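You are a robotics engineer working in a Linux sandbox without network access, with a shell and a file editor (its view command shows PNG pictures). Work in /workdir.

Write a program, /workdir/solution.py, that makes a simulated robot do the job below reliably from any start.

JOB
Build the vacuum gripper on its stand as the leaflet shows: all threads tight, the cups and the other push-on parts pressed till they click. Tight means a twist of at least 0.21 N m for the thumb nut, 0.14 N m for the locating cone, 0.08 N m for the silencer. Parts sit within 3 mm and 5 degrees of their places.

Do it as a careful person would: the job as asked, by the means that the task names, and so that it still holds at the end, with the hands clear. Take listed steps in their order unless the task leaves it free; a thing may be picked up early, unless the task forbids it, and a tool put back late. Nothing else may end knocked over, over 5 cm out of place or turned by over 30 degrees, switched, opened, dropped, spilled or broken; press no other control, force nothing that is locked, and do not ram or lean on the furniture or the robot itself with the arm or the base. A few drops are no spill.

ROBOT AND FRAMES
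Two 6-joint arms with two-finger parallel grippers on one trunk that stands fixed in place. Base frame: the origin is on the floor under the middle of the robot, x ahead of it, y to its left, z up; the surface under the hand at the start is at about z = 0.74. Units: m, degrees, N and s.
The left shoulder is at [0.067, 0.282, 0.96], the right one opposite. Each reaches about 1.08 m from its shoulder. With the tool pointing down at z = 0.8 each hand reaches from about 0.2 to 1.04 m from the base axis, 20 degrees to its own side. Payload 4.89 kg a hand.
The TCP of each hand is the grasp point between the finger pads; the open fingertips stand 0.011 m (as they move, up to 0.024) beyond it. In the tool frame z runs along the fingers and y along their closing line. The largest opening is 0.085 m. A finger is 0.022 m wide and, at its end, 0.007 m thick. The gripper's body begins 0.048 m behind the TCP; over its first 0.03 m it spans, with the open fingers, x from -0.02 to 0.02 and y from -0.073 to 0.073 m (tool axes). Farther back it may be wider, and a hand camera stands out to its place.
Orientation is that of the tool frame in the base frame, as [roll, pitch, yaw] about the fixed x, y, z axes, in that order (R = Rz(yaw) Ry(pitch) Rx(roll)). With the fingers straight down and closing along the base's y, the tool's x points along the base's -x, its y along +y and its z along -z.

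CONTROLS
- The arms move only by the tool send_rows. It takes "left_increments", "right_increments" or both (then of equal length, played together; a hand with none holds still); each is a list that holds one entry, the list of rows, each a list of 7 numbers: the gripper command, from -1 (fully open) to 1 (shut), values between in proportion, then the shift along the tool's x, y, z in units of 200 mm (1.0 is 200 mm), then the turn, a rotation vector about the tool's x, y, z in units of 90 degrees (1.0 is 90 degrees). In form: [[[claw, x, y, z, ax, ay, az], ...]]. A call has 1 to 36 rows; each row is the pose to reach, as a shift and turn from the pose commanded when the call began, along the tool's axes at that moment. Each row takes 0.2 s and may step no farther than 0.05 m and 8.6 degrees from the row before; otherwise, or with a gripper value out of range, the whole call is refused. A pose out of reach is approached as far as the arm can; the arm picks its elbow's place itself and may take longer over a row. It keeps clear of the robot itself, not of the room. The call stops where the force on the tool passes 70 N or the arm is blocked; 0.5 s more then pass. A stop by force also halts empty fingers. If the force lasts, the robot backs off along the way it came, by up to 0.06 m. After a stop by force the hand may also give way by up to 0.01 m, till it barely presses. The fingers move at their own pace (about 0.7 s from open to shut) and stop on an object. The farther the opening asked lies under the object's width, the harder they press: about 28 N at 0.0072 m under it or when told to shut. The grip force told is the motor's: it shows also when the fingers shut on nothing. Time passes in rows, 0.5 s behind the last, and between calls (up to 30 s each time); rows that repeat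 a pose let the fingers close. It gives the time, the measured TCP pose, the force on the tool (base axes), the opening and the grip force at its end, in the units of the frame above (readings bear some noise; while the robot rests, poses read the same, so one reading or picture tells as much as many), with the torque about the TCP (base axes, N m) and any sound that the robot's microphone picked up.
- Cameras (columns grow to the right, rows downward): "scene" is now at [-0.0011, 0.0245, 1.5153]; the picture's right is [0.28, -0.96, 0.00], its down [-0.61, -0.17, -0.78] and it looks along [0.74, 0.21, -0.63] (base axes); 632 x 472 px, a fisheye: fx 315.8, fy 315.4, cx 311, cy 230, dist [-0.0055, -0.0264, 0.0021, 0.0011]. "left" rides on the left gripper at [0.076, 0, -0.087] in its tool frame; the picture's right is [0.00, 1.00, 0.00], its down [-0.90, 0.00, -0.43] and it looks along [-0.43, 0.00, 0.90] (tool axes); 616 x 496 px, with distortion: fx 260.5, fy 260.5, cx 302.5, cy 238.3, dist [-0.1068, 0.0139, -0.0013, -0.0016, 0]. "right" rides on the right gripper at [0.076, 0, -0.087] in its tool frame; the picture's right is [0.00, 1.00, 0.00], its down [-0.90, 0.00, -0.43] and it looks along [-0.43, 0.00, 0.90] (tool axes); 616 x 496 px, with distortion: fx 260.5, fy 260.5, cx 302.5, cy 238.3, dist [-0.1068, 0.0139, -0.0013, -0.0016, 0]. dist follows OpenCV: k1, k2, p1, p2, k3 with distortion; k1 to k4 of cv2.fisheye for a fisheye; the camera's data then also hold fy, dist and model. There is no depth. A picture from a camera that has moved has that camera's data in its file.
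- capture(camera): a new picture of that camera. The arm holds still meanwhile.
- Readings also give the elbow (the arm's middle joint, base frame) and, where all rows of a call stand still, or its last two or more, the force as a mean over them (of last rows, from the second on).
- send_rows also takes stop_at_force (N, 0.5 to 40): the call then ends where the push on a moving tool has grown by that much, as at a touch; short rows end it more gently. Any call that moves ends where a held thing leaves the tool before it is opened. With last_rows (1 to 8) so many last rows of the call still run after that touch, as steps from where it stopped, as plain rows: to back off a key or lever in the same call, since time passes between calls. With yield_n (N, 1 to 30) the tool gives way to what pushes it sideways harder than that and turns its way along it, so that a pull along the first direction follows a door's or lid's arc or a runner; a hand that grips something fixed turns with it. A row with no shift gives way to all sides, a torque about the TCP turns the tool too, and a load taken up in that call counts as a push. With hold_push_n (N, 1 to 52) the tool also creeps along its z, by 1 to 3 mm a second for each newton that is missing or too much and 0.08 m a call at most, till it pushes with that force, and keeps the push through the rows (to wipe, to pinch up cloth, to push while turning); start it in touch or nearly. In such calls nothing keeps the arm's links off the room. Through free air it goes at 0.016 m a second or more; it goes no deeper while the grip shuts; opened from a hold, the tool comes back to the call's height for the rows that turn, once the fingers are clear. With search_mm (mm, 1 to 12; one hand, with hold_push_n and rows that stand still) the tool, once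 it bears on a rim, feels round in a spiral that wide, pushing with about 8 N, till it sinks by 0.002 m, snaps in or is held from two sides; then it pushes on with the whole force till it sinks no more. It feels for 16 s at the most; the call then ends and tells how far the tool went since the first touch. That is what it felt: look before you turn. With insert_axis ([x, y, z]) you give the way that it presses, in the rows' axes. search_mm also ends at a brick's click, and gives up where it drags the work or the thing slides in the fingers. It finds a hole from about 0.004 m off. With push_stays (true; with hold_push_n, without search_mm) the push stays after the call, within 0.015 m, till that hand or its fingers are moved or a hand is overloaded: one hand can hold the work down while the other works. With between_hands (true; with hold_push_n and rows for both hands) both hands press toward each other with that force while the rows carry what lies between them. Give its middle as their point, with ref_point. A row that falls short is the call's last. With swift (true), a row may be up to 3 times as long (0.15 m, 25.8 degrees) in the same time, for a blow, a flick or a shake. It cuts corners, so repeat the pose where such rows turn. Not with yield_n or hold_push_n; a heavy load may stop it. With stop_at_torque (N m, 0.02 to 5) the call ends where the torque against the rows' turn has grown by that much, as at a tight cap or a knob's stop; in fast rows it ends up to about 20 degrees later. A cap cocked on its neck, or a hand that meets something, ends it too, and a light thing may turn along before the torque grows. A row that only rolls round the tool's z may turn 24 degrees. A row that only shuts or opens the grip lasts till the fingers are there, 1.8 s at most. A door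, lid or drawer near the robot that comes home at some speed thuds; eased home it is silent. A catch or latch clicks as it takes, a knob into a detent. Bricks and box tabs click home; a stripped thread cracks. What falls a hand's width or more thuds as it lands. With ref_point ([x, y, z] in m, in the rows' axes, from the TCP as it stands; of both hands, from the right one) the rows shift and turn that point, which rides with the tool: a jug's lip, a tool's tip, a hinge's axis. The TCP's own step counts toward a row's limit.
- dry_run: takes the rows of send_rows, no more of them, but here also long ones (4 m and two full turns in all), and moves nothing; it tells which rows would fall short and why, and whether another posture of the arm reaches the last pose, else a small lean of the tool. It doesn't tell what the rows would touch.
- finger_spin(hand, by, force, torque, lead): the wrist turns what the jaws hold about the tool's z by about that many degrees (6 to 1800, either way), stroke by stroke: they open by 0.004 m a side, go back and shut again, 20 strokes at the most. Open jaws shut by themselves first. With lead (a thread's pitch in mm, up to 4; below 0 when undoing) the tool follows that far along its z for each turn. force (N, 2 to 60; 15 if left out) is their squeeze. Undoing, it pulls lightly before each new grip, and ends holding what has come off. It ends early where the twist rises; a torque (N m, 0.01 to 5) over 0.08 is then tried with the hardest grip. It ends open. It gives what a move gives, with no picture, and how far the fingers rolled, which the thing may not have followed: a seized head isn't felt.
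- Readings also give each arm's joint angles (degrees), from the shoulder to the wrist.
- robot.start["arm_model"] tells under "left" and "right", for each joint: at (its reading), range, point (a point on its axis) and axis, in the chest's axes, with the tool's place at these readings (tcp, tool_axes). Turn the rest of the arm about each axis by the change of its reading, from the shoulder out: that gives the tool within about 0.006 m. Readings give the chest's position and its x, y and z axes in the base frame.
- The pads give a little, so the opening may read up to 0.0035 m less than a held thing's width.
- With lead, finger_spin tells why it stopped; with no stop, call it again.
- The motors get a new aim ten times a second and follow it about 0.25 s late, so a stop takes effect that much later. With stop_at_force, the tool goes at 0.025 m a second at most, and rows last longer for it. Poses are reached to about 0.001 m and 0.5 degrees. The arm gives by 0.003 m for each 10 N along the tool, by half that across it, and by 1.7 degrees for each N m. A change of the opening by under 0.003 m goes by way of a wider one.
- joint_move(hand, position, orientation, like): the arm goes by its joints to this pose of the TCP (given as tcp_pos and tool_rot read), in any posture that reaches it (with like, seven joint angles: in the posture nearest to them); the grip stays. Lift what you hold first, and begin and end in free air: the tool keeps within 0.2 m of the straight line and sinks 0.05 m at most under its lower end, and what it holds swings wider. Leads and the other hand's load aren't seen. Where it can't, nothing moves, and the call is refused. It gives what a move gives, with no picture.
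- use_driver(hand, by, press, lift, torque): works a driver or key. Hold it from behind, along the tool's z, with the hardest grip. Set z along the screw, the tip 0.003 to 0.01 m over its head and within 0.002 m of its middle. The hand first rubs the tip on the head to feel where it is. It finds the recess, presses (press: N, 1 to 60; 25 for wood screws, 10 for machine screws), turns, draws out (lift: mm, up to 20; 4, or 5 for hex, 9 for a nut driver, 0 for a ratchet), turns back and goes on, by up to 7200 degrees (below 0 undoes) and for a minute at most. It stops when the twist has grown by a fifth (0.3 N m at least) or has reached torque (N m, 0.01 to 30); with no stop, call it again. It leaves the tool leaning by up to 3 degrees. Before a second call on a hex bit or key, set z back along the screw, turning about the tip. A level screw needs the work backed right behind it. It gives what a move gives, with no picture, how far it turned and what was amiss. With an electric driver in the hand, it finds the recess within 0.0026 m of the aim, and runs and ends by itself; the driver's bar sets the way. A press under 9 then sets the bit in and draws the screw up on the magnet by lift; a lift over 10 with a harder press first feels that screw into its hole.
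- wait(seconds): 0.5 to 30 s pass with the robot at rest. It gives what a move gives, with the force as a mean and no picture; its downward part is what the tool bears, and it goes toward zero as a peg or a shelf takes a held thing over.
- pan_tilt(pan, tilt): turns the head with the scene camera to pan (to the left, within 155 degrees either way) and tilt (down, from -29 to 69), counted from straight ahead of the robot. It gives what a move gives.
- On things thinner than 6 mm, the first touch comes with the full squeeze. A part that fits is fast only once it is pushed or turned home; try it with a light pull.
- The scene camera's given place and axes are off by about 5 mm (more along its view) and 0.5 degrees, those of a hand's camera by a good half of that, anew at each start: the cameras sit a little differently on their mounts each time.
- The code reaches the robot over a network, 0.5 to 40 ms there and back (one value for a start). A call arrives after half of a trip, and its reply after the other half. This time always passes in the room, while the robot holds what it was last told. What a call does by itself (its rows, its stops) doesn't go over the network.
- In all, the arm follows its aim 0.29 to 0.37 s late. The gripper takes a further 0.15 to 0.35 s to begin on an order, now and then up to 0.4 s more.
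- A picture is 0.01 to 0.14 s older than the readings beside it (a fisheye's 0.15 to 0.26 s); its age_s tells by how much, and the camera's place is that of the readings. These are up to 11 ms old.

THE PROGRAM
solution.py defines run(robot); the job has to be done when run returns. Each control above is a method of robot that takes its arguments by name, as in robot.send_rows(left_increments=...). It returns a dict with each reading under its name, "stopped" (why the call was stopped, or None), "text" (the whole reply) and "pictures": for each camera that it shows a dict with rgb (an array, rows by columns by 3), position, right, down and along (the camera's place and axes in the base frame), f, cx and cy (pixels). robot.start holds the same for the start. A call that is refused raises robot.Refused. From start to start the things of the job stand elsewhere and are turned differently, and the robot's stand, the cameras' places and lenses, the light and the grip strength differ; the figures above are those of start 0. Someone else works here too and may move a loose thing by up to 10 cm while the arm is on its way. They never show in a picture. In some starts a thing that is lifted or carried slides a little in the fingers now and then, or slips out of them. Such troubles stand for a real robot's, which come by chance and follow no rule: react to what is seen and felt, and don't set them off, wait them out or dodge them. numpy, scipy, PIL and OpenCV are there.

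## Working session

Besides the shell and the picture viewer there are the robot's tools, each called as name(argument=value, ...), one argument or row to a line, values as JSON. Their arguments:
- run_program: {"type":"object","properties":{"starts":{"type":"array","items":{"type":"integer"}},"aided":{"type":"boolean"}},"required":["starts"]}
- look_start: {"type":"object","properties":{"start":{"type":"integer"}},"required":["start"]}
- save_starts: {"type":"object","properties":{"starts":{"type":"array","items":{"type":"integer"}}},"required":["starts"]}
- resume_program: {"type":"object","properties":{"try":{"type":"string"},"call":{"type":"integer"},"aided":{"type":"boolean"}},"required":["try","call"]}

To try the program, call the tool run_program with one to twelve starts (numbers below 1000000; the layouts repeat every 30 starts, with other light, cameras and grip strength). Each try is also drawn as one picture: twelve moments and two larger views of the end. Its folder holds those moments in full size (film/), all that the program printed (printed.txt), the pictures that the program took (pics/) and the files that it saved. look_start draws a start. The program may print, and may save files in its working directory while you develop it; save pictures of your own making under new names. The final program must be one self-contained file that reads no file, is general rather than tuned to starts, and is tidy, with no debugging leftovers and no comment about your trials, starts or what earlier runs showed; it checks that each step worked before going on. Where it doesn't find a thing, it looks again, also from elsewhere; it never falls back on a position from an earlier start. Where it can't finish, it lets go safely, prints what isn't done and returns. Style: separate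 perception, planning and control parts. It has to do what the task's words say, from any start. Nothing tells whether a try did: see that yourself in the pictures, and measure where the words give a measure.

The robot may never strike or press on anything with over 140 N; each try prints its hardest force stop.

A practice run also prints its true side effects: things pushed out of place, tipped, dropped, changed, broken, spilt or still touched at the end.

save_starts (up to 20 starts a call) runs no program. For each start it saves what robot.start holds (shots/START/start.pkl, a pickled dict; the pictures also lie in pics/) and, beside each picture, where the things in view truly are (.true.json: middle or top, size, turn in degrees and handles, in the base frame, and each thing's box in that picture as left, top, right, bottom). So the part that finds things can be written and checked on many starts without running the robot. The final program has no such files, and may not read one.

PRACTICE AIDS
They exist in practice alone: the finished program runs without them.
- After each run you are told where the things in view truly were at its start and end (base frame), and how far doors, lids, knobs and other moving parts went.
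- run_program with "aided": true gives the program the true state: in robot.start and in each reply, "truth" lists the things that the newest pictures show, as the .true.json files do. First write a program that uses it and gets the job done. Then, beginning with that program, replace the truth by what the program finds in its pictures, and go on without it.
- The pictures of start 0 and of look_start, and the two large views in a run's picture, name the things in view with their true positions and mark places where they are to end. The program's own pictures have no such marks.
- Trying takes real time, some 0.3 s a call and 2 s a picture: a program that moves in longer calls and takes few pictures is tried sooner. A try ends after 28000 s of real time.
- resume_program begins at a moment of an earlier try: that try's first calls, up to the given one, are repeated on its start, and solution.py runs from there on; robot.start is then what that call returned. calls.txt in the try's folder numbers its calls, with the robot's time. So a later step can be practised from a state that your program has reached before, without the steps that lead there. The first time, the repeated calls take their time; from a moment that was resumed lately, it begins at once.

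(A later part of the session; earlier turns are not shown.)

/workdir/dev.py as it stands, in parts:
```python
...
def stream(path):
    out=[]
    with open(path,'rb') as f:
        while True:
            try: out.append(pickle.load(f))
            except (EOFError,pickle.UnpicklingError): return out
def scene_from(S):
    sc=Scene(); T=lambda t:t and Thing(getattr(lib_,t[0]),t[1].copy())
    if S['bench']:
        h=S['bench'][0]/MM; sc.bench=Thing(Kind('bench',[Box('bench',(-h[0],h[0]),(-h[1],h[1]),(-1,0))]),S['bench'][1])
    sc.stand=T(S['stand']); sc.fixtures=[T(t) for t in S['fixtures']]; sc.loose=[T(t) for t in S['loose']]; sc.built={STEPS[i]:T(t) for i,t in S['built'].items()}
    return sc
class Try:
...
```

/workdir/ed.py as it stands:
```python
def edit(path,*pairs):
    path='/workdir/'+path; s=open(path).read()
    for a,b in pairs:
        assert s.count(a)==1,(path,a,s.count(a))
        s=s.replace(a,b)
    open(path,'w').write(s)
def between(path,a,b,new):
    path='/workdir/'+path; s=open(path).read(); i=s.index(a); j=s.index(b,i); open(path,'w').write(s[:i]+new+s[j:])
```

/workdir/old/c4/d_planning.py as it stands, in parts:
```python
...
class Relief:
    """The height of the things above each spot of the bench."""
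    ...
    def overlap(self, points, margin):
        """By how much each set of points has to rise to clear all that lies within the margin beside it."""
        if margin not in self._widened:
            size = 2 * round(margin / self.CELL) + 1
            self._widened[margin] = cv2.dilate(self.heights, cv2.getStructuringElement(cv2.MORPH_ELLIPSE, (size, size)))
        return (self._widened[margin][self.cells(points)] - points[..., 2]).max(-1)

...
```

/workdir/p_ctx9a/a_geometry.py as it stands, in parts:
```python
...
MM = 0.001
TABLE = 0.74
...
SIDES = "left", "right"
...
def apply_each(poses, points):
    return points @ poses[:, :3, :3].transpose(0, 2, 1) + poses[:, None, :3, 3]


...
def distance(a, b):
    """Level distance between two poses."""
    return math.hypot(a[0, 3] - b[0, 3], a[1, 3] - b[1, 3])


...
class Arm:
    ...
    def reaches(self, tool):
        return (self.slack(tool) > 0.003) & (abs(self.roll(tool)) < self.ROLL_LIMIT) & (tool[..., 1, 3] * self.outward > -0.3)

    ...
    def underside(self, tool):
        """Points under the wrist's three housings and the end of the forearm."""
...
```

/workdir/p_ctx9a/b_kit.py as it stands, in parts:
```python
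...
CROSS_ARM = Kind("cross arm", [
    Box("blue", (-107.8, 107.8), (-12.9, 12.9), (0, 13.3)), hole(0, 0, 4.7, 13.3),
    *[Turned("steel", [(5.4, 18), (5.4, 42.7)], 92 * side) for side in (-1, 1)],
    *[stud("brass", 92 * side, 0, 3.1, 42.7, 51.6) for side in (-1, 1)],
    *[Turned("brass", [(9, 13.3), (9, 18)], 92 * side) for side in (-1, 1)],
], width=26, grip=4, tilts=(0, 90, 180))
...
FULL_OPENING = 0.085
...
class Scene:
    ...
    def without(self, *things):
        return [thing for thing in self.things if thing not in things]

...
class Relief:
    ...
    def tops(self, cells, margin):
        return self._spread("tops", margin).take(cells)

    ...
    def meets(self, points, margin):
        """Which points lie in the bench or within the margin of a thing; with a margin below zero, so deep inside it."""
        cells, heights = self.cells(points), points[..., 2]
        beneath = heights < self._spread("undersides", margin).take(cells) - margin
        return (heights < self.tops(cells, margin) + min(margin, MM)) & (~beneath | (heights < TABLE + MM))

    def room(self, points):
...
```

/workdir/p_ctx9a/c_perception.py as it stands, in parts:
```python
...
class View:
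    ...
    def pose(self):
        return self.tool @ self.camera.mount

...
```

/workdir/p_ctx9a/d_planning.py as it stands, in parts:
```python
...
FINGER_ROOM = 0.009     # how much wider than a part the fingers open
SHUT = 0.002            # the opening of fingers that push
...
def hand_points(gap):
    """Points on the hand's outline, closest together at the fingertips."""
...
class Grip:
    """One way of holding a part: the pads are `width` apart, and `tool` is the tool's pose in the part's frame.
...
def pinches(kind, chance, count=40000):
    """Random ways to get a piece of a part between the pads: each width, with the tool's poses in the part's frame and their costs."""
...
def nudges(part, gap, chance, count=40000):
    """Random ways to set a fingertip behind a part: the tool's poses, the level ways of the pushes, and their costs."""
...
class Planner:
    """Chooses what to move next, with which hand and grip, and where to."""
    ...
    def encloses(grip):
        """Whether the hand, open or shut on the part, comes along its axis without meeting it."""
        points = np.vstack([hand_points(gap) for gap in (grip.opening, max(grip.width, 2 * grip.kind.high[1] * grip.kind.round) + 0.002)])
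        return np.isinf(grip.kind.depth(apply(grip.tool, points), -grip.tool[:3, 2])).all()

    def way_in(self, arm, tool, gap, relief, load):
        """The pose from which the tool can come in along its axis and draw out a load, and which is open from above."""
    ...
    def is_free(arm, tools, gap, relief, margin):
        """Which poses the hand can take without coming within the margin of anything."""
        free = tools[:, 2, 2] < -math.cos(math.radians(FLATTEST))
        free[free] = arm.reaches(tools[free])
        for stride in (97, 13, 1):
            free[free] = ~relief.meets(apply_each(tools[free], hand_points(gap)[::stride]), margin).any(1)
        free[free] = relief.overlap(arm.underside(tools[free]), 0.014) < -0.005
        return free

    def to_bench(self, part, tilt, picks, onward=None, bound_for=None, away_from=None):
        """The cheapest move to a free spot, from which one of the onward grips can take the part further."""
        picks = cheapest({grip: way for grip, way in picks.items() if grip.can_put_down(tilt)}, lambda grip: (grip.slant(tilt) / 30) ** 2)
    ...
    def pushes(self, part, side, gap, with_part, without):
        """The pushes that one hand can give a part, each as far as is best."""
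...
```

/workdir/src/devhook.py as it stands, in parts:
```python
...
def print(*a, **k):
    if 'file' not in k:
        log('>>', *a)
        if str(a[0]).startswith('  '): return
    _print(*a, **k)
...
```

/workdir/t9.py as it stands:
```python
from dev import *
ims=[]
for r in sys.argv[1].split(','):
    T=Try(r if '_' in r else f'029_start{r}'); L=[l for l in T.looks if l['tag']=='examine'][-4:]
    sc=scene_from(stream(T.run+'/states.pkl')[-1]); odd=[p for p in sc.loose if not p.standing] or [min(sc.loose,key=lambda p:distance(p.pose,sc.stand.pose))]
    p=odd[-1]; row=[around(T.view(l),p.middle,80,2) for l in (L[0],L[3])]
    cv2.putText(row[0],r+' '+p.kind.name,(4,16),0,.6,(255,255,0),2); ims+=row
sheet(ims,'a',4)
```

```bash
cd /workdir; for s in 84 85 86 87 88 89 90 91 92 93 94 96; do echo "== $s"; grep -E "INJECT|FETCH|SWEEP|END|Trace|LACKING|>>" runs/030_start$s/log.txt | grep -v "on purpose" | cut -c1-150; done
```

```text
== 84
 104  188.7   INJECT plug 19 22 at [-155.  -10.   31.]
 198  343.6   FETCH z [ 0.08  0.03 -1.  ] y [-0.29  0.96  0.  ]
 205  373.1   INJECT plug 26 30 at [ -94. -519.   41.]
 418  736.2   INJECT cup 5 10 at [-145.   31.   28.]
 628 1089.0   INJECT thumb nut 28 28 at [  0. -88. 117.]
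1048 1831.3   INJECT ejector 15 28 at [  -9. -192.  105.]
1153 2009.2   INJECT ejector 13 19 at [ -0. -42. 129.]
1234 2141.1   FETCH z [-0.04  0.3  -0.95] y [ 1.    0.07 -0.02]
1244 2178.0   INJECT ejector 20 20 at [-124. -374.   39.]
1334 2333.6   INJECT ejector 23 24 at [ -0.   0. 106.]
1436 2506.7 >> Taking stock again, because the fingers did not close on the part as they should.
1544 2699.7   INJECT silencer 25 25 at [  0.  25. 139.]
1730 3030.2   INJECT plug 25 25 at [50. 17. 93.]
1809 3157.1 >> Taking stock again, because no way was found to fit the plug.
1888 3293.1 >> Taking stock again, because no way was found to fit the plug.
1967 3428.3 >> Stopping, because no way was found to fit the plug.
1970 3444.5 >> Not done: plug, sensor, right cone, left cone, spring 1 on the right cross arm, spring 2 on the right cross arm, spring 1 on the left c
1970 3444.5 END cpu 309 mem 1276
== 85
  89  153.8 >> Taking stock again, because the beam has left the fingers.
 568 1008.6 >> Taking stock again, because a part was heard to pop off.
 723 1282.5   INJECT filter 20 35 at [  70. -209.   55.]
 814 1436.3   INJECT filter 19 19 at [ -0. -26. 139.]
 981 1712.2   INJECT cone 24 24 at [  -2. -144.  112.]
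1194 2097.2 >> Taking stock again, because the spring is not where it was.
1300 2282.9   INJECT spring 18 30 at [-85.  15. 115.]
1382 2418.0 >> Taking stock again, because the spring is not where it was.
1469 2567.3   INJECT spring 7 21 at [-105.   -1.  102.]
1558 2724.3   INJECT spring 21 23 at [-25. 236.  31.]
1779 3090.3   INJECT spring 12 15 at [ 93.  87. 146.]
1871 3240.8 >> Taking stock again, because no way was found to fit the spring 2 on the left cross arm.
1964 3399.8 >> Taking stock again, because no way was found to fit the spring 2 on the left cross arm.
2044 3534.4 >> Stopping, because no way was found to fit the spring 2 on the left cross arm.
2047 3546.9 >> Not done: spring 2 on the left cross arm, cup 1 on the right cross arm, cup 2 on the right cross arm, cup 1 on the left cross arm, cup 
2047 3546.9 END cpu 282 mem 226
== 86
 182  309.4   INJECT cross arm 21 26 at [ -1. -44. 109.]
 260  432.2   FETCH z [-0.02  0.   -1.  ] y [0.01 1.   0.  ]
 359  627.1   INJECT cross arm 19 21 at [  0. -88. 117.]
 437  750.7   FETCH z [ 0.34 -0.42 -0.84] y [0.93 0.03 0.36]
 443  792.7 >> Taking stock again, because the fingers did not close on the part as they should.
 522  917.4   FETCH z [ 0.36 -0.28 -0.89] y [0.93 0.02 0.37]
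 531  964.7 >> Taking stock again, because the fingers did not close on the part as they should.
 621 1140.1   INJECT cross arm 22 34 at [-40. 133. 102.]
 728 1330.5 >> Taking stock again, because the cross arm is not where it was.
1389 2498.6   FETCH z [-0.02 -0.41 -0.91] y [ 1.   -0.04 -0.  ]
1720 3116.8   INJECT spring 12 16 at [-100.  299.   24.]
2002 3617.4 >> Taking stock again, because no way was found to fit the left cross arm.
2097 3811.8 >> Taking stock again, because the spring is not where it was.
2188 3963.0 >> Taking stock again, because no way was found to fit the left cross arm.
2279 4144.4 >> Taking stock again, because no way was found to fit the left cross arm.
2357 4285.9 >> Stopping, because no way was found to fit the left cross arm.
2360 4318.7 >> Not done: left cross arm, right thumb nut, left thumb nut, ejector, silencer, filter, plug, sensor, right cone, left cone, spring 1 on 
2360 4318.7 END cpu 845 mem 1775
== 87
 472  858.5 >> Taking stock again, because a part was heard to pop off.
 718 1256.5   INJECT sensor 11 17 at [-52. -66. 115.]
 798 1386.3   SWEEP sensor [765.  43. 749.] right 0.085 [ 13. -71.   0.] z [ 0.76  0.09 -0.64]
1089 1919.5   INJECT cone 31 33 at [  2. 144. 112.]
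1168 2044.8   SWEEP cone [841. 272. 752.] left 0.002 [-23. -19.   0.] z [ 0.47 -0.75 -0.46]
1251 2193.4   FETCH z [ 0.37 -0.81 -0.46] y [-0.89 -0.44  0.06]
1349 2363.5 >> Taking stock again, because the cone has left the fingers.
1528 2658.1   INJECT cone 19 22 at [  2. 144. 112.]
1817 3157.0 >> Taking stock again, because the spring has left the fingers.
1923 3330.0   INJECT spring 19 25 at [-140.   22.  105.]
2103 3628.2   INJECT spring 3 9 at [-113.  169.   60.]
2181 3752.4 >> Taking stock again, because no way was found to fit the spring 2 on the left cross arm.
2259 3895.2 >> Taking stock again, because no way was found to fit the spring 2 on the left cross arm.
2337 4034.1 >> Stopping, because no way was found to fit the spring 2 on the left cross arm.
2341 4061.2 >> Not done: spring 2 on the left cross arm, cup 1 on the right cross arm, cup 2 on the right cross arm, cup 1 on the left cross arm, cup 
2341 4061.2 END cpu 366 mem 508
== 88
  94  177.5   INJECT silencer 34 35 at [-115.  340.   31.]
 417  699.5   INJECT cross arm 25 27 at [  0. -89. 117.]
== 89
 294  548.0 >> Taking stock again, because the fingers did not close on the part as they should.
 514  966.5   INJECT ejector 19 26 at [ -4. -70. 129.]
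 853 1546.2   INJECT silencer 8 30 at [ -90. -219.   31.]
 945 1707.8   INJECT silencer 21 28 at [  5. -46. 139.]
1026 1839.7   FETCH z [ 0.31  0.49 -0.82] y [ 0.85 -0.53 -0.  ]
1229 2197.0   INJECT silencer 12 13 at [ -95. -170.   31.]
1327 2372.7 >> Taking stock again, because a part was heard to pop off.
1557 2785.9   INJECT sensor 23 23 at [-50. -17.  92.]
1844 3320.8   INJECT spring 21 23 at [-91.  90. 146.]
1933 3486.1   INJECT spring 22 30 at [-142.   18.   96.]
2152 3893.5   INJECT spring 22 24 at [-91.  90. 146.]
2374 4300.5 >> Taking stock again, because no way was found to fit the spring 2 on the left cross arm.
2453 4440.6 >> Taking stock again, because no way was found to fit the spring 2 on the left cross arm.
2533 4582.1 >> Stopping, because no way was found to fit the spring 2 on the left cross arm.
2536 4602.2 >> Not done: spring 2 on the left cross arm, cup 1 on the right cross arm, cup 2 on the right cross arm, cup 1 on the left cross arm, cup 
2536 4602.2 END cpu 432 mem 515
== 90
 145  251.2   INJECT cross arm 24 24 at [  0. -88. 117.]
 657 1167.7 >> Taking stock again, because the silencer is not where it was.
 808 1448.0 >> Taking stock again, because the filter has left the fingers.
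1128 1980.3   INJECT plug 12 24 at [  -8. -115.  135.]
1315 2273.0   LACKING plug []
1315 2273.0 >> Taking stock again, because no way was found to fit the plug.
1502 2591.6   LACKING plug []
1502 2591.6 >> Taking stock again, because no way was found to fit the plug.
1689 2890.0   LACKING plug []
1689 2890.0 >> Stopping, because no way was found to fit the plug.
1692 2901.3 >> Not done: plug, sensor, right cone, left cone, spring 1 on the right cross arm, spring 2 on the right cross arm, spring 1 on the left c
1692 2901.3 END cpu 242 mem 479
== 91
 459  819.2   INJECT ejector 18 20 at [ -0.  -0. 106.]
 736 1281.0   INJECT ejector 3 20 at [-93. 235.  45.]
 824 1427.7   INJECT ejector 4 20 at [-81. 225.  50.]
 953 1646.1   INJECT silencer 24 28 at [  3.   5. 139.]
1033 1773.0 >> Taking stock again, because no way was found to fit the silencer.
1111 1904.4 >> Taking stock again, because no way was found to fit the silencer.
1189 2035.6 >> Stopping, because no way was found to fit the silencer.
1191 2047.8 >> Not done: silencer, filter, plug, sensor, right cone, left cone, spring 1 on the right cross arm, spring 2 on the right cross arm, spri
1191 2047.8 END cpu 161 mem 206
== 92
  76  137.8   INJECT cup 7 10 at [-115. -190.   28.]
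 308  518.7   INJECT cross arm 26 26 at [  0.  88. 117.]
 519  874.4   FETCH z [-0.    0.01 -1.  ] y [ 0.82  0.57 -0.  ]
 526  916.8 >> Taking stock again, because the fingers did not close on the part as they should.
 611 1057.7 >> Taking stock again, because the cross arm is not where it was.
 691 1187.1 >> Taking stock again, because no way was found to fit the left cross arm.
 770 1329.0   FETCH z [ 0.2  -0.06 -0.98] y [0.29 0.96 0.01]
 864 1496.7   FETCH z [-0.2  -0.34 -0.92] y [ 0.87 -0.5  -0.  ]
 874 1536.2 >> Taking stock again, because the spot for the cross arm is taken.
 878 1540.8 >> Taking stock again, because the spot for the cross arm is taken.
 990 1733.1   INJECT thumb nut 28 33 at [  33. -111.  104.]
1231 2240.1 >> Taking stock again, because the right thumb nut did not come down its thread.
1517 2717.9   INJECT thumb nut 8 27 at [ 123. -282.   20.]
1738 3124.5   INJECT thumb nut 21 26 at [ 45. 121. 104.]
2015 3583.2   INJECT thumb nut 19 23 at [ 35. 102. 112.]
2095 3712.6   FETCH z [ 0.41 -0.42 -0.81] y [-0.72 -0.7  -0.  ]
2099 3729.6 >> Taking stock again, because the fingers met something on their way into a nook.
2181 3863.6   FETCH z [ 0.44 -0.37 -0.82] y [ 0.64  0.77 -0.  ]
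2185 3879.7 >> Taking stock again, because the fingers met something on their way into a nook.
2266 4012.0   FETCH z [ 0.49 -0.37 -0.79] y [-0.61 -0.8   0.  ]
2272 4029.9 >> Taking stock again, because the fingers met something on their way into a nook.
2354 4165.4   SWEEP thumb nut [1040.   91.  753.] left 0.002 [-61. 131.   0.] z [ 0.58 -0.3  -0.75]
2470 4376.3 >> Taking stock again, because the thumb nut has left the fingers.
2873 5071.8   INJECT ejector 19 27 at [ 22. -81. 129.]
2873 5071.8 >> Stopping, because DEV cap.
2876 5078.3 >> Not done: ejector, silencer, filter, plug, sensor, right cone, left cone, spring 1 on the right cross arm, spring 2 on the right cross 
2876 5078.3 END cpu 475 mem 1417
== 93
 490  904.2   INJECT filter 15 15 at [  0. -25. 140.]
 592 1070.1   INJECT plug 14 18 at [ 50.  18. 109.]
 776 1375.4   INJECT plug 18 19 at [50. 18. 93.]
 961 1680.0   INJECT plug 14 20 at [ 48. -60. 115.]
1042 1810.6   FETCH z [-0.05  0.38 -0.92] y [-1.    0.01  0.05]
1189 2058.8   INJECT cone 21 27 at [  42. -181.   90.]
1271 2191.4   SWEEP cone [ 919. -190.  752.] right 0.085 [  0. -78.   0.] z [ 0.15  0.78 -0.61]
1721 2992.7   INJECT spring 20 22 at [ 91. -89. 146.]
1844 3191.9 >> Taking stock again, because the fingers did not close on the part as they should.
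1954 3372.5   INJECT cup 10 15 at [ -88. -144.  128.]
2318 3969.5 >> The gripper is built.
2318 3969.5 END cpu 311 mem 357
== 94
  76  140.1 >> Taking stock again, because the fingers did not close on the part as they should.
 201  345.6   INJECT beam 14 14 at [-0. -0. 80.]
 301  511.4   INJECT cross arm 12 25 at [-14. 130. 107.]
 404  681.0   FETCH z [ 0.06  0.01 -1.  ] y [-0.1  1.   0. ]
 504  880.8   INJECT cross arm 11 13 at [  0.  88. 117.]
== 96
  75  141.7 >> Taking stock again, because the cup has left the fingers.
 319  542.5 >> Taking stock again, because the cross arm has left the fingers.
 409  695.3   INJECT cross arm 27 29 at [  0. -88. 117.]
 489  825.0   FETCH z [-0.    0.01 -1.  ] y [ 1.    0.01 -0.  ]
 500  879.8   INJECT cross arm 16 16 at [-75. 210.  20.]
 610 1060.7   INJECT cross arm 21 25 at [  4. 109. 116.]
 689 1186.0   FETCH z [-0.03 -0.44 -0.9 ] y [ 1.   -0.08 -0.  ]
 701 1233.2 >> Taking stock again, because the spot for the cross arm is taken.
 705 1237.4 >> Taking stock again, because the spot for the cross arm is taken.
 794 1392.5 >> Taking stock again, because the cross arm has left the fingers.
 906 1577.1 >> Taking stock again, because the left cross arm is not seen on its seat.
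1130 1983.0   FETCH z [-0.03 -0.   -1.  ] y [-0.02  1.   -0.  ]
1236 2191.6   FETCH z [ 0.1  -0.4  -0.91] y [ 0.97  0.25 -0.  ]
1358 2438.4 >> Taking stock again, because the cross arm has left the fingers.
1472 2627.8   INJECT cross arm 15 22 at [-15. 173. 100.]
1584 2822.4   INJECT thumb nut 22 24 at [  0. -88. 117.]
1667 2960.2   FETCH z [-0.   -0.01 -1.  ] y [-0.94  0.34 -0.  ]
2009 3579.0 >> Taking stock again, because the fingers did not close on the part as they should.
2100 3741.6   INJECT thumb nut 28 28 at [  1.  88. 117.]
2613 4731.0   INJECT spring 21 21 at [ 91. -89. 146.]
2714 4901.0   INJECT spring 11 15 at [-125.  -78.  141.]
2714 4901.0 >> Stopping, because DEV cap.
2717 4908.0 >> Not done: spring 2 on the right cross arm, spring 1 on the left cross arm, spring 2 on the left cross arm, cup 1 on the right cross arm
2717 4908.0 END cpu 512 mem 1811
```

```bash
cd /workdir && tail -3 runs/030_start88/log.txt | cut -c1-250; tail -5 runs/030_start88/printed.txt; ls runs/030_start88; free -m; nproc
```

```text
 495  825.8   identified cross arm (array([855.,  71., 807.]), 'tilt 151', False, 'fit 1.10', 'truth-belief [0.2 0.3] foot -7 yaw 90.0/179.7 tilt 150') cpu 80
 495  825.8   surveyed; lacking [] stand [854.8  99.9] -90.0 [('cross arm', 151)]
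 495  825.8 STEP right cross arm cpu 80
Taking stock again, because the silencer has left the fingers (on purpose).
Taking stock again, because the cross arm has left the fingers (on purpose).
calls.txt
film
film.png
log.txt
looks.pkl
pics
printed.txt
solution.py
start.pkl
states.pkl
               total        used        free      shared  buff/cache   available
Mem:            3991         380        3534          13         327        3611
Swap:              0           0           0
2
```

```bash
cd /workdir && cat > /tmp/e5.py <<'E'
from ed import *
P='p/d_planning.py'
edit(P,
('''        for stride in (97, 13, 1):
            free[free] = ~relief.meets(apply_each(tools[free], hand_points(gap)[::stride]), margin).any(1)
        free[free] = relief.overlap(arm.underside(tools[free]), 0.014) < -0.005
        return free
''','''        for stride in (97, 13, 1):
            for batch in np.array_split(np.flatnonzero(free), free.sum() // (100 * stride) + 1):
                free[batch] = ~relief.meets(apply_each(tools[batch], hand_points(gap)[::stride]), margin).any(1)
                if stride == 1:
                    free[batch] &= relief.overlap(arm.underside(tools[batch]), 0.014) < -0.005
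        return free
'''))
E
python /tmp/e5.py; cat > /tmp/d2.py <<'E'
from dev import *
for r in sys.argv[1].split(','):
    T=Try(f'030_start{r}'); sc=scene_from(stream(T.run+'/states.pkl')[-1]); pl=Planner(T.arms,sc)
    odd=[p for p in sc.loose if not p.standing]
    for part in odd:
        print(r,part.kind.name,np.round((part.middle-sc.stand.pose[:3,3])/MM),'tilt %.0f'%part.tilt, 'axis',part.pose[:3,2], 'near',[(o.kind.name,np.round((o.middle-part.middle)[:2]/MM)) for o in sc.loose if o is not part and distance(o.pose,part.pose)<.15])
        relief=Relief(sc.without(part)); full=Relief(sc.things)
        for (width,holds,costs),side in itertools.product(pinches(part.kind,pl.chance),SIDES):
            if part.kind is CROSS_ARM: break
            arm,tools,gap=pl.arms[side],part.pose@holds,width+FINGER_ROOM
            reach=(tools[:,2,2]<-.17)&arm.reaches(tools)
            hand=reach.copy()
            for st in (97,13,1): hand[hand]=~relief.meets(apply_each(tools[hand],hand_points(gap)[::st]),.002).any(1)
            free=pl.is_free(arm,tools,gap,relief,.002)
            idx=np.flatnonzero(free)[:200]
            enc=[i for i in idx if pl.encloses(Grip(part.kind,side,width,holds[i]))]
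            wi=[i for i in enc if pl.way_in(arm,tools[i],gap,relief,part.hull) is not None]
            print('   ',side,'w%.0f'%(width/MM),'reach',reach.sum(),'hand',hand.sum(),'free',free.sum(),'enc',len(enc),'way',len(wi))
        for side in SIDES:
          for gap in (SHUT,FULL_OPENING):
            arm=pl.arms[side]; tools,ways,costs=nudges(part,gap,pl.chance)
            reach=(tools[:,2,2]<-.17)&arm.reaches(tools); hand=reach.copy()
            for st in (97,13,1): hand[hand]=~full.meets(apply_each(tools[hand],hand_points(gap)[::st]),.002).any(1)
            free=pl.is_free(arm,tools,gap,full,.002)
            wi=[i for i in np.flatnonzero(free)[:100] if pl.way_in(arm,tools[i],gap,full,np.zeros((0,3))) is not None]
            print('    nudge',side,gap,reach.sum(),hand.sum(),free.sum(),len(wi),len(list(pl.pushes(part,side,gap,full,relief))))
E
python /tmp/d2.py 87,89,91,86; sed -i "s/029_start{r}/030_start{r}/" t9.py; python t9.py 84,85,86,87,89,91
```

```text
87 spring [-90.  95.   8.] tilt 90 axis [-0.34  0.94 -0.  ] near []
    left w17 reach 11123 hand 0 free 0 enc 0 way 0
    right w17 reach 4707 hand 0 free 0 enc 0 way 0
    left w17 reach 11082 hand 0 free 0 enc 0 way 0
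    right w17 reach 4677 hand 0 free 0 enc 0 way 0
    left w23 reach 14103 hand 17 free 12 enc 12 way 0
    right w23 reach 6862 hand 16 free 12 enc 12 way 0
    nudge left 0.002 12604 1985 1817 98 0
    nudge left 0.085 12719 862 723 99 0
    nudge right 0.002 5611 939 809 99 0
    nudge right 0.085 5347 397 308 99 0
89 spring [-98.  84.   8.] tilt 90 axis [-0.75  0.66 -0.  ] near []
    left w17 reach 9612 hand 0 free 0 enc 0 way 0
    right w17 reach 7197 hand 0 free 0 enc 0 way 0
    left w17 reach 9539 hand 0 free 0 enc 0 way 0
    right w17 reach 7009 hand 0 free 0 enc 0 way 0
    left w23 reach 16990 hand 26 free 26 enc 26 way 0
    right w23 reach 9322 hand 26 free 21 enc 21 way 0
    nudge left 0.002 11874 2122 1935 98 0
    nudge left 0.085 12010 902 775 100 0
    nudge right 0.002 8171 1498 1336 98 0
    nudge right 0.085 8139 673 546 97 0
91 silencer [ 49. -78.  10.] tilt 90 axis [-1.   -0.05 -0.  ] near []
    left w21 reach 5330 hand 0 free 0 enc 0 way 0
    right w21 reach 5838 hand 0 free 0 enc 0 way 0
    left w21 reach 5227 hand 0 free 0 enc 0 way 0
    right w21 reach 5643 hand 0 free 0 enc 0 way 0
    left w39 reach 7134 hand 0 free 0 enc 0 way 0
    right w39 reach 8405 hand 0 free 0 enc 0 way 0
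    nudge left 0.002 6042 0 0 0 0
    nudge left 0.085 5818 0 0 0 0
    nudge right 0.002 6884 62 59 59 0
    nudge right 0.085 6732 20 19 17 0
86 cross arm [-175.   48.   28.] tilt 89 axis [0.28 0.96 0.01] near []
    nudge left 0.002 13483 0 0 0 0
    nudge left 0.085 13773 0 0 0 0
    nudge right 0.002 9470 0 0 0 0
    nudge right 0.085 9323 0 0 0 0
```

View /workdir/v/a.png

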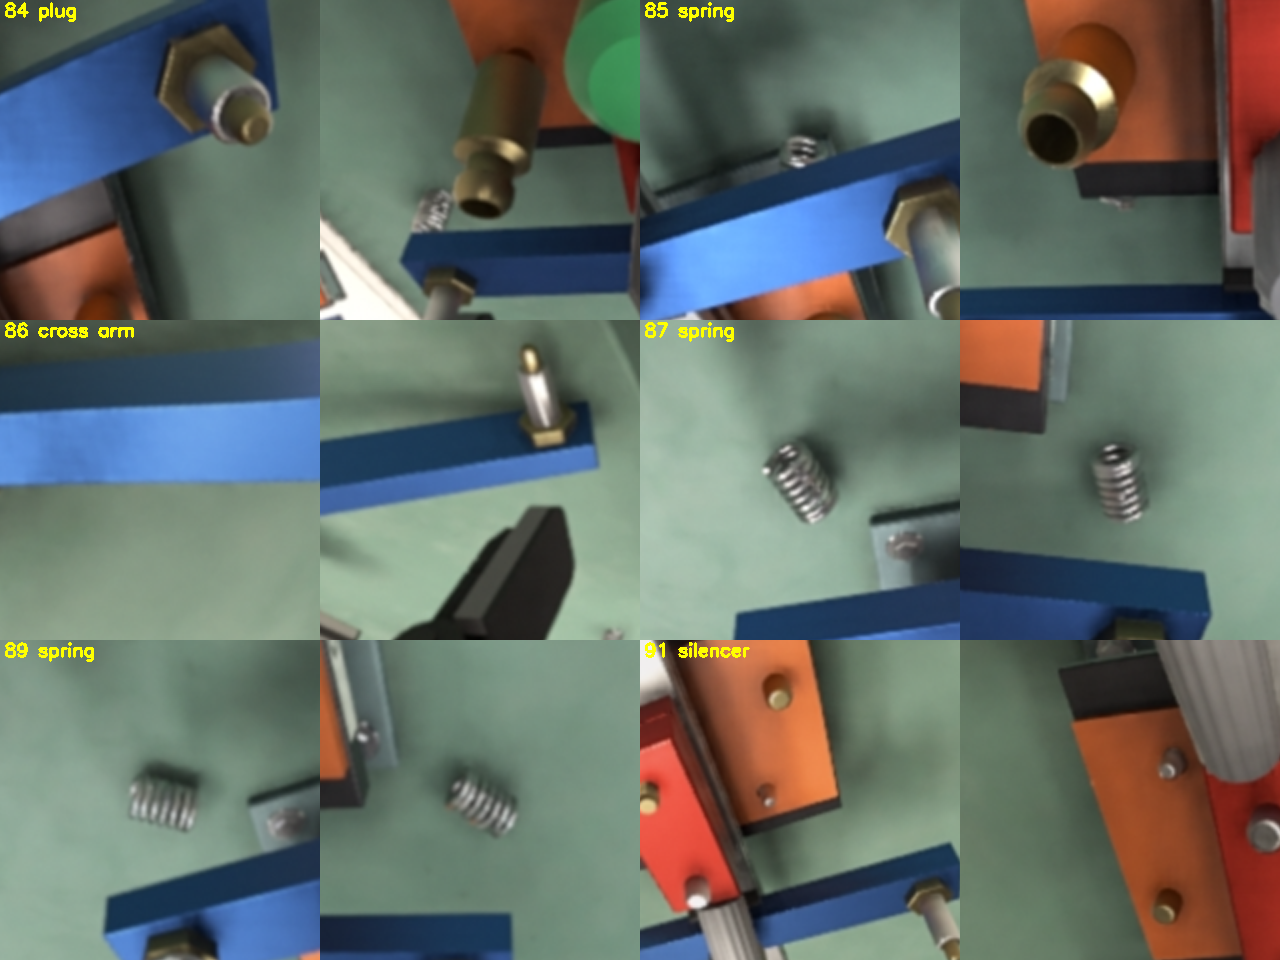

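```bash
cd /workdir && cat > /tmp/e6.py <<'E'
from ed import *
edit('p/b_kit.py',('''        return (heights < self.tops(cells, margin) + min(margin, MM)) & (~beneath | (heights < TABLE + MM))
''','''        return heights < np.where(beneath, TABLE, self.tops(cells, margin)) + min(margin, MM)
'''))
E
python /tmp/e6.py; (timeout 400 python t11.py 1 60 > o1.txt 2>&1 &) ; grep -E "suspect|identified|on_pin" runs/030_start91/log.txt | tail -14 | cut -c1-220; echo; grep -E "STEP|take|FETCH|identified|>>" runs/030_start86/log.txt | sed -n '14,200p' | cut -c1-200 | grep -v STEP | head -60
```

```text
 815 1405.8   identified ejector (array([760., 300., 758.]), 'tilt 0', np.True_, 'fit 1.21', 'truth-belief [-0.2  0.4] foot -0 yaw -88.0/-88.3 tilt 0') cpu 96
 890 1526.4   suspect ejector [762. 302. 758.] tilt 0 cpu 106
 903 1553.4   on_pin ejector 4 match 0.00 [ 0. -0.  0.] [-0.  0. -0.]
 903 1553.4   identified ejector (array([761., 302., 759.]), 'tilt 0', np.True_, 'fit 1.30', 'truth-belief [0.2 0.4] foot -1 yaw -86.0/-86.1 tilt 0') cpu 111
 924 1589.5   on_pin ejector 1 match 0.52 [-0.4  0.   1.2] [ 0.1  0.  -0.1]
1020 1745.5   suspect silencer [855.  75. 858.] tilt 0 cpu 123
1033 1773.0   on_pin silencer 4 match 0.08 [-0.4  0.  10.7] [-0.  -1.4  0. ]
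1033 1773.0   identified silencer (array([904., -27., 750.]), 'tilt 90', False, 'fit 0.75', 'truth-belief [-45.   18.8] foot 84 yaw -46.0/-89.7 tilt 58') cpu 127
1098 1877.5   suspect silencer [855.  75. 858.] tilt 0 cpu 138
1111 1904.4   on_pin silencer 4 match 0.06 [-0.   0.  -2.8] [ 0.2 -0.7  0. ]
1111 1904.4   identified silencer (array([904., -27., 750.]), 'tilt 90', False, 'fit 0.72', 'truth-belief [-45.   18.5] foot 84 yaw -46.0/-87.5 tilt 58') cpu 142
1176 2008.2   suspect silencer [855.  75. 858.] tilt 0 cpu 154
1189 2035.6   on_pin silencer 4 match 0.05 [-0.   0.1 -2.1] [-0.2 -0.   0. ]
1189 2035.6   identified silencer (array([904., -27., 750.]), 'tilt 90', False, 'fit 0.73', 'truth-belief [-45.   19.2] foot 84 yaw -46.0/-87.3 tilt 58') cpu 157

 174  291.4   take cross arm [851. 472. 740.] tilt 0 ('left', 5, 26) cost 4.7 to right cross arm
 182  309.4 >> Taking stock again, because the cross arm has left the fingers (on purpose).
 260  432.2   identified cross arm (array([855.,  96., 837.]), 'tilt 0', np.False_, 'fit 1.18', 'truth-belief [-0.1  0.3] foot -0 yaw -91.0/-0.6 tilt 0') cpu 51
 260  432.2   take cross arm [855.  96. 811.] tilt 0 ('left', 1, 26) cost 7.1 to (array([760., 280., 740.]), 0)
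 260  432.2   FETCH z [-0.02  0.   -1.  ] y [0.01 1.   0.  ]
 351  605.8   identified cross arm (array([760., 280., 766.]), 'tilt 0', np.True_, 'fit 1.28', 'truth-belief [-0.2 -0.1] foot 0 yaw -60.0/30.0 tilt 0') cpu 90
 351  605.8   take cross arm [760. 280. 740.] tilt 0 ('left', 5, 26) cost 0.4 to right cross arm
 359  627.1 >> Taking stock again, because the cross arm has left the fingers (on purpose).
 437  750.7   identified cross arm (array([734., 129., 785.]), 'tilt 89', False, 'fit 0.70', 'truth-belief [ 21.  -37.9] foot 6 yaw 1.0/-178.2 tilt 90') cpu 106
 437  750.7   take cross arm [735. 103. 784.] tilt 89 ('left', 63, 11) cost 15.7 to (array([740., 360., 740.]), 0)
 437  750.7   FETCH z [ 0.34 -0.42 -0.84] y [0.93 0.03 0.36]
 443  792.7 >> Taking stock again, because the fingers did not close on the part as they should.
 522  917.4   identified cross arm (array([735., 129., 784.]), 'tilt 88', False, 'fit 0.72', 'truth-belief [ 20.4 -38.5] foot 8 yaw 1.0/-179.0 tilt 90') cpu 166
 522  917.4   take cross arm [735. 104. 784.] tilt 88 ('right', 71, 11) cost 18.9 to (array([740., 280., 740.]), 0)
 522  917.4   FETCH z [ 0.36 -0.28 -0.89] y [0.93 0.02 0.37]
 531  964.7 >> Taking stock again, because the fingers did not close on the part as they should.
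 612 1093.2   identified cross arm (array([726., 106., 766.]), 'tilt 180', False, 'fit 0.51', 'truth-belief [ 29.1 -14.8] foot -0 yaw 1.0/-159.9 tilt 90') cpu 215
 612 1093.2   take cross arm [776. 580. 740.] tilt 0 ('left', 5, 26) cost 0.5 to right cross arm
 621 1140.1 >> Taking stock again, because the cross arm has left the fingers (on purpose).
 699 1262.7   identified cross arm (array([735.,  47., 784.]), 'tilt 18', False, 'fit 0.93', 'truth-belief [17.5 43.6] foot 10 yaw 1.0/163.9 tilt 90') cpu 250
 712 1292.3   identified cross arm (array([806., 324., 753.]), 'tilt 90', False, 'fit 1.07', 'truth-belief [ 0.  -0.1] foot 0 yaw -92.0/177.5 tilt 90') cpu 260
 725 1323.2   identified spring (array([932., 336., 748.]), 'tilt 90', False, 'fit 0.78', 'truth-belief [-0.1 -0.4] foot -2 yaw -39.0/-39.3 tilt 90') cpu 264
 725 1323.2   take cross arm [742.  49. 760.] tilt 18 ('left', 10, 26) cost 5.3 to (array([780., 400., 740.]), 0)
 728 1330.5 >> Taking stock again, because the cross arm is not where it was.
 806 1453.9   identified spring (array([932., 337., 748.]), 'tilt 90', False, 'fit 0.76', 'truth-belief [ 0.5 -0.9] foot -2 yaw -39.0/133.5 tilt 90') cpu 278
 819 1481.4   identified cross arm (array([808., 325., 753.]), 'tilt 90', False, 'fit 1.33', 'truth-belief [-2.4 -0.6] foot -0 yaw -92.0/177.5 tilt 90') cpu 285
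 832 1509.6   identified cross arm (array([725., 106., 766.]), 'tilt 180', False, 'fit 0.54', 'truth-belief [ 26.7 -15. ] foot 0 yaw 1.0/-161.1 tilt 90') cpu 294
 832 1509.6   take spring [923. 329. 748.] tilt 90 ('left', 90, 17) cost 7.7 to (array([929., 420., 748.]), 90)
 924 1658.2   identified cross arm (array([738., 111., 766.]), 'tilt 180', False, 'fit 0.71', 'truth-belief [ 13.5 -19.8] foot 0 yaw 1.0/136.3 tilt 90') cpu 310
 937 1687.8   identified cross arm (array([806., 324., 753.]), 'tilt 90', False, 'fit 1.11', 'truth-belief [ 0.  -0.1] foot 0 yaw -92.0/177.5 tilt 90') cpu 318
 950 1715.3   identified spring (array([939., 420., 748.]), 'tilt 90', False, 'fit 0.68', 'truth-belief [ 0.5 -0.1] foot -2 yaw -90.0/-89.8 tilt 90') cpu 322
 950 1715.3   take spring [951. 420. 748.] tilt 90 ('left', 45, 17) cost 8.6 to (array([940., 420., 740.]), 0)
1042 1865.3   identified spring (array([941., 421., 751.]), 'tilt 23', False, 'fit 1.01', 'truth-belief [-0.7 -0.4] foot 3 yaw -80.0/146.5 tilt 180') cpu 336
1055 1893.4   identified cross arm (array([799., 324., 753.]), 'tilt 90', False, 'fit 1.30', 'truth-belief [ 7.2 -0.5] foot 0 yaw -92.0/177.5 tilt 90') cpu 344
1068 1922.4   identified None None cpu 353
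1081 1950.5   identified None None cpu 363
1094 1981.2   identified None None cpu 373
1149 2074.0   identified cross arm (array([685.,  92., 766.]), 'tilt 94', False, 'fit 0.64', 'truth-belief [66.8 -0.8] foot 16 yaw 1.0/-3.3 tilt 90') cpu 390
1149 2074.0   take spring [937. 419. 741.] tilt 23 ('left', 20, 17) cost 4.5 to (array([940., 420., 740.]), 0)
1152 2085.0   take spring [933. 418. 741.] tilt 23 ('left', 20, 17) cost 4.5 to (array([940., 420., 740.]), 0)
1244 2227.9   identified cross arm (array([806., 324., 753.]), 'tilt 90', False, 'fit 1.10', 'truth-belief [-0.1  0. ] foot 0 yaw -92.0/177.5 tilt 90') cpu 409
1257 2260.9   identified cross arm (array([720., 104., 766.]), 'tilt 180', False, 'fit 0.52', 'truth-belief [ 31.8 -13.2] foot 0 yaw 1.0/-160.9 tilt 90') cpu 422
1270 2292.0   identified spring (array([952., 420., 750.]), 'tilt 176', False, 'fit 1.31', 'truth-belief [-0.5 -0.1] foot 1 yaw -98.0/-116.0 tilt 180') cpu 428
1270 2292.0   take spring [953. 420. 739.] tilt 176 ('left', 30, 17) cost 6.3 to (array([940., 420., 740.]), 0)
1363 2439.9   identified spring (array([937., 420., 751.]), 'tilt 0', np.True_, 'fit 0.96', 'truth-belief [0.7 0.1] foot 0 yaw -78.0/63.5 tilt 180') cpu 445
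1376 2469.2   identified cross arm (array([807., 324., 753.]), 'tilt 90', False, 'fit 1.32', 'truth-belief [-1.  -0.2] foot 0 yaw -92.0/177.5 tilt 90') cpu 453
1389 2498.6   identified cross arm (array([728., 107., 766.]), 'tilt 180', False, 'fit 0.50', 'truth-belief [ 24.5 -15.9] foot 0 yaw 1.0/-161.0 tilt 90') cpu 464
1389 2498.6   take cross arm [806. 298. 753.] tilt 90 ('left', 66, 11) cost 15.6 to (array([800., 340., 740.]), 0)
1389 2498.6   FETCH z [-0.02 -0.41 -0.91] y [ 1.   -0.04 -0.  ]
1482 2683.2   identified cross arm (array([710., 318., 766.]), 'tilt 0', np.True_, 'fit 1.27', 'truth-belief [-0.5 -0.5] foot 0 yaw -76.0/14.0 tilt 0') cpu 517
1495 2713.3   identified spring (array([657., 288., 748.]), 'tilt 90', False, 'fit 0.61', 'truth-belief [ 2.8 -7.2] foot 0 yaw -56.0/16.9 tilt 0') cpu 528
1508 2743.2   identified None None cpu 536
1521 2771.1   identified None None cpu 543
1576 2861.8   identified None None cpu 557
1589 2889.8   identified cross arm (array([726., 106., 766.]), 'tilt 180', False, 'fit 0.54', 'truth-belief [ 25.5 -15.5] foot 0 yaw 1.0/-161.3 tilt 90') cpu 564
1589 2889.8   take spring [661. 277. 748.] tilt 90 ('left', 145, 17) cost 17.5 to (array([746., 430., 748.]), 90)
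1593 2904.4   take spring [658. 296. 748.] tilt 90 ('left', 35, 17) cost 13.2 to (array([740., 420., 740.]), 0)
1685 3049.3   identified cross arm (array([702., 105., 766.]), 'tilt 180', False, 'fit 0.52', 'truth-belief [ 50.1 -13.9] foot 0 yaw 1.0/11.4 tilt 90') cpu 581
1698 3078.1   identified None None cpu 585
1711 3099.8   identified spring (array([757., 428., 748.]), 'tilt 90', False, 'fit 0.50', 'truth-belief [ 1.1 -0.9] foot -4 yaw 107.0/-66.8 tilt 90') cpu 588
```

```bash
cd /workdir && sed -n 1,200p p/c_perception.py
```

```text
# ======================================================================================
# Perception
# ======================================================================================

SHADE_AXES = np.arange(-1.8, 2.6, 0.05), np.arange(-2.6, 2.0, 0.05), np.arange(-2.8, 1.6, 0.15)


def shades(image):
    """Each pixel's redness, blueness and lightness, as logarithms and counted from the bench's."""
    red, green, blue = cv2.split(cv2.log(image.astype(np.float32) + 8))
    layers = red - green, blue - green, (red + green + blue) / 3
    bench = (abs(layers[0] + layers[1] + 0.34) < 0.18) & (layers[2] > 3.9)
    return [layer - (np.median(layer[bench][::7]) if bench.any() else 0) for layer in layers]


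@functools.cache
def likelihoods():
    """For each paint and shade, how much less likely that paint is than the likeliest, as a logarithm."""
    tables = []
    for mixture in PAINTS.values():
        density = 0.0
        for weight, *shape in mixture:
            bells = [np.exp(-0.5 * ((axis - mean) / spread) ** 2) / spread for axis, mean, spread in zip(SHADE_AXES, shape[:3], shape[3:])]
            density = density + weight * np.einsum("i,j,k->ijk", *bells)
        tables.append(np.log(density + 0.5).ravel().astype(np.float32))
    return np.maximum(tables - np.max(tables, axis=0), -6).astype(np.float16)


def in_sight(middles, radius):
    """Whether balls, given in a camera's frame, may show in its picture and are near enough to tell much."""
    return (np.linalg.norm(middles, axis=-1) < 0.45 + radius) & (abs(middles[..., :2]).max(-1) < 1.4 * middles[..., 2] + 2 * radius)


class Camera:
    """A hand's camera: its lens, and how it sits on the tool."""

    def __init__(self, picture, tool):
        self.shape = picture["rgb"].shape[:2]
        self.focal, self.centre = np.array([picture["f"], picture["fy"]]), np.array([picture["cx"], picture["cy"]]) - 0.5
        self.bend = np.array(picture["dist"], float)
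        pose = frame(picture["position"])
        pose[:3, :3] = Rotation.from_matrix(np.array([picture["right"], picture["down"], picture["along"]]).T).as_matrix()
        self.mount = inverse(tool) @ pose
        matrix = np.array([[self.focal[0], 0, self.centre[0]], [0, self.focal[1], self.centre[1]], [0, 0, 1]])
        pixels = np.indices(self.shape, np.float32)[::-1].reshape(2, -1).T.reshape(-1, 1, 2).copy()
        flat = cv2.undistortPointsIter(pixels, matrix, self.bend, None, None, (cv2.TERM_CRITERIA_COUNT, 12, 0))
        self.rays = np.dstack([flat.reshape(*self.shape, 2), np.ones(self.shape, np.float32)])

    def project(self, points):
        """The pixels of points in the camera's frame."""
        k1, k2, p1, p2, k3 = map(float, self.bend)
        ahead = np.maximum(points[..., 2], 0.002)
        x, y = points[..., 0] / ahead, points[..., 1] / ahead
        square = x * x + y * y
        scale = 1 + square * (k1 + square * (k2 + square * k3)) + 2 * p1 * y + 2 * p2 * x
        return np.stack([(x * scale + p2 * square) * float(self.focal[0]) + float(self.centre[0]),
                         (y * scale + p1 * square) * float(self.focal[1]) + float(self.centre[1])], axis=-1)


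class View:
    """One picture from a hand, and how much of it the known things explain."""

    def __init__(self, camera, rgb, tool, gap):
        self.camera, self.tool = camera, tool
        self.image = cv2.GaussianBlur(rgb, (0, 0), 0.6)
        self.hand = Thing(Kind("hand", gripper(gap)), tool)
        self.shades = np.zeros(camera.shape, np.int32)
        for layer, axis in zip(shades(self.image), SHADE_AXES):
            self.shades = self.shades * len(axis) + np.clip(np.rint((layer - axis[0]) / (axis[1] - axis[0])), 0, len(axis) - 1).astype(np.int32)
        self.free = self.known = None

    @property
    def pose(self):
        return self.tool @ self.camera.mount

    def project(self, points):
        return self.camera.project(apply(inverse(self.pose), points))

    def cell(self, pixels, border=0):
        """Array indices of pixels, and which of them lie in the picture."""
        rows, columns = self.camera.shape
        u, v = pixels[..., 0], pixels[..., 1]
        inside = (u >= border) & (u <= columns - 1 - border) & (v >= border) & (v <= rows - 1 - border)
        return ((np.clip(v, 0, rows - 1) + 0.5).astype(np.int32), (np.clip(u, 0, columns - 1) + 0.5).astype(np.int32)), inside

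    def may_show(self, thing):
        return in_sight(apply(inverse(self.pose), thing.middle), thing.kind.radius)

    def likelihood(self, paint, where=slice(None)):
        return likelihoods()[list(PAINTS).index(paint)][self.shades[where]]

    def trace(self, thing, solid, grow):
        """The window of the picture in which a solid may show, and its depth there."""
        local = inverse(thing.pose) @ self.pose
        lattice = np.array(list(itertools.product(*np.linspace(solid.low - grow, solid.high + grow, 3).T)))
        pixels = self.camera.project(apply(inverse(local), lattice))
        first, last = (np.clip(corner, 0, self.camera.shape[::-1]).astype(int) for corner in (pixels.min(0) - 4, pixels.max(0) + 5))
        window = slice(first[1], last[1]), slice(first[0], last[0])
        return window, solid.depth(local[:3, 3].astype(np.float32), self.camera.rays[window] @ local[:3, :3].T.astype(np.float32), grow)

    def explain(self, bench, things):
        """Starts afresh: `free` is how far each ray over the bench runs unhindered, `known` how well its pixel is explained."""
        self.free, self.known = np.zeros(self.camera.shape, np.float16), np.maximum(self.likelihood("bench"), -4)
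        window, depth = self.trace(bench, bench.kind.solids[0], 0)
        self.free[window] = np.where(np.isfinite(depth), np.inf, 0)
        for thing in [self.hand, *things]:
            self.add(thing)

    def add(self, thing):
        for solid in thing.kind.solids:
            window, depth = self.trace(thing, solid, 0.012 if solid.paint == "paper" else 0.003)
            self.free[window] = np.minimum(self.free[window], depth * (1e-3 if solid.paint == "paper" else 1))
            self.known[window] = np.where(np.isfinite(depth), np.maximum(self.known[window], self.likelihood(solid.paint, window)), self.known[window])

    def shows_bench_for(self, thing):
        """Whether the bare bench shows where the thing should be."""
        points, _, paints = thing.kind.samples
        where, inside = self.cell(self.project(apply(thing.pose, points)))
        bare = self.likelihood("bench", where) > likelihoods()[paints, self.shades[where]] + 3
        return self.may_show(thing) and (inside & bare).mean() > 0.6


def find_bench(views):
    """The bench's top: the largest patch of its colour in the plane of the table."""
    cell, corner = 0.006, np.array([0.3, -1.1])
    grid = np.dstack([*(np.indices((230, 370)) * cell + corner[:, None, None]), np.full((230, 370), TABLE)])
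    green = np.zeros(grid.shape[:2], np.uint8)
    for view in views:
        where, inside = view.cell(view.project(grid))
        green += inside & (np.linalg.norm(grid - view.pose[:3, 3], axis=2) < 0.6) & (view.likelihood("bench", where) > view.likelihood("grey", where) + 4)
    labels, _ = ndimage.label(ndimage.binary_opening(green > 0, iterations=3))
    patch = np.argwhere(labels == np.bincount(labels.ravel())[1:].argmax() + 1)
    middle, sides, turn = cv2.minAreaRect((patch * cell + corner).astype(np.float32))
    xs, ys = (np.array([-1, 1]) * (side / 2 - 0.018) / MM for side in sides)
    return Thing(Kind("bench", [Box("bench", xs, ys, (-1, 0))]), frame((*middle, TABLE), (0, 0, turn)))


def evidence(views, kind, poses, among=None):
    """For each pose: how much better the pictures are explained with such a thing, from 1 (wholly) down.
    It counts against a pose if it cuts into the relief that it lies `among`."""
    points, normals, paints = kind.samples
    total, seen = np.zeros((2, len(poses)))
    for view in views:
        local = (inverse(view.pose) @ poses).astype(np.float32)
        near = in_sight(local[:, :3, :3] @ kind.middle + local[:, :3, 3], kind.radius)
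        local = local[near]
        turned = local[:, :3, :3].transpose(0, 2, 1)
        places = (points + MM * normals).astype(np.float32) @ turned + local[:, None, :3, 3]
        where, inside = view.cell(view.camera.project(places))
        facing = np.maximum(-np.einsum("hnk,hnk->hn", normals.astype(np.float32) @ turned, places), 0)
        facing *= (inside & (places[..., 2] < view.free[where])) / np.sqrt(np.einsum("hnk,hnk->hn", places, places))
        gain = likelihoods()[paints, view.shades[where]].astype(np.float32) - view.known[where]
        total[near] += (facing * gain).sum(1)
        seen[near] += facing.sum(1)
    buried = among.meets(apply_each(poses, points), -0.002).mean(1) if among else 0
    return total / (seen + (3 if kind is LEAFLET else 0.1) * len(points)) / 4 - 3 * buried


def turned_about(poses, pivot, turns):
    """Poses, each turned about a point of its own by a rotation vector in the base's axes."""
    rotations = Rotation.from_rotvec(turns, degrees=True).as_matrix()
    result = poses.copy()
    result[:, :3, :3] = rotations @ poses[:, :3, :3]
    result[:, :3, 3] += (poses[:, :3, :3] - result[:, :3, :3]) @ pivot
    return result


def guesses(views, kind, tilts, aloft, headings, chance):
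    """Poses that put a point of the thing on a pixel of its colour that nothing explains yet."""
    points, _, paints = kind.samples
    paint = kind.solids[0].paint
    points = points[paints == list(PAINTS).index(paint)]
    eyes, rays = [], []
    for view in views:
        open_to_view = view.free > 0 if aloft else np.isinf(view.free)
        found = view.camera.rays[::2, ::2][(open_to_view & (view.likelihood(paint) - view.known > 2))[::2, ::2]]
        rays.append(found @ view.pose[:3, :3].T)
        eyes.append(np.tile(view.pose[:3, 3], (len(found), 1)))
    eyes, rays = np.vstack(eyes), np.vstack(rays)
    count = (4000 if aloft else 1200) if len(rays) else 0
    picks = chance.integers(max(len(rays), 1), size=count)
    poses = np.array([kind.resting(tilt) for tilt in tilts])[chance.integers(len(tilts), size=count)]
    poses = turned_about(poses, kind.middle, chance.uniform(*headings, (count, 1)) * UP)
    poses[:, 2, 3] += TABLE + (chance.uniform(0, 0.1, count) if aloft else 0)
    marks = np.einsum("hij,hj->hi", poses[:, :3, :3], points[chance.integers(len(points), size=count)]) + poses[:, :3, 3]
    poses[:, :3, 3] += eyes[picks] + rays[picks] * (marks[:, 2:] - eyes[picks, 2:]) / rays[picks, 2:] - marks
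    return poses


def find(views, kind, tilts=(0,), among=None, headings=(-180, 180)):
    """The pose that the pictures speak for most, and how clearly. `among` a relief, it need not lie on the bench."""
    poses = guesses(views, kind, tilts, among is not None, headings, np.random.default_rng(1))
    if not len(poses):
        return None, 0.0
    merits = np.concatenate([evidence(views, kind, poses[first:first + 500], among) for first in range(0, len(poses), 500)])
    return climb(views, kind, poses[np.argsort(-merits)[:10]], among)
```

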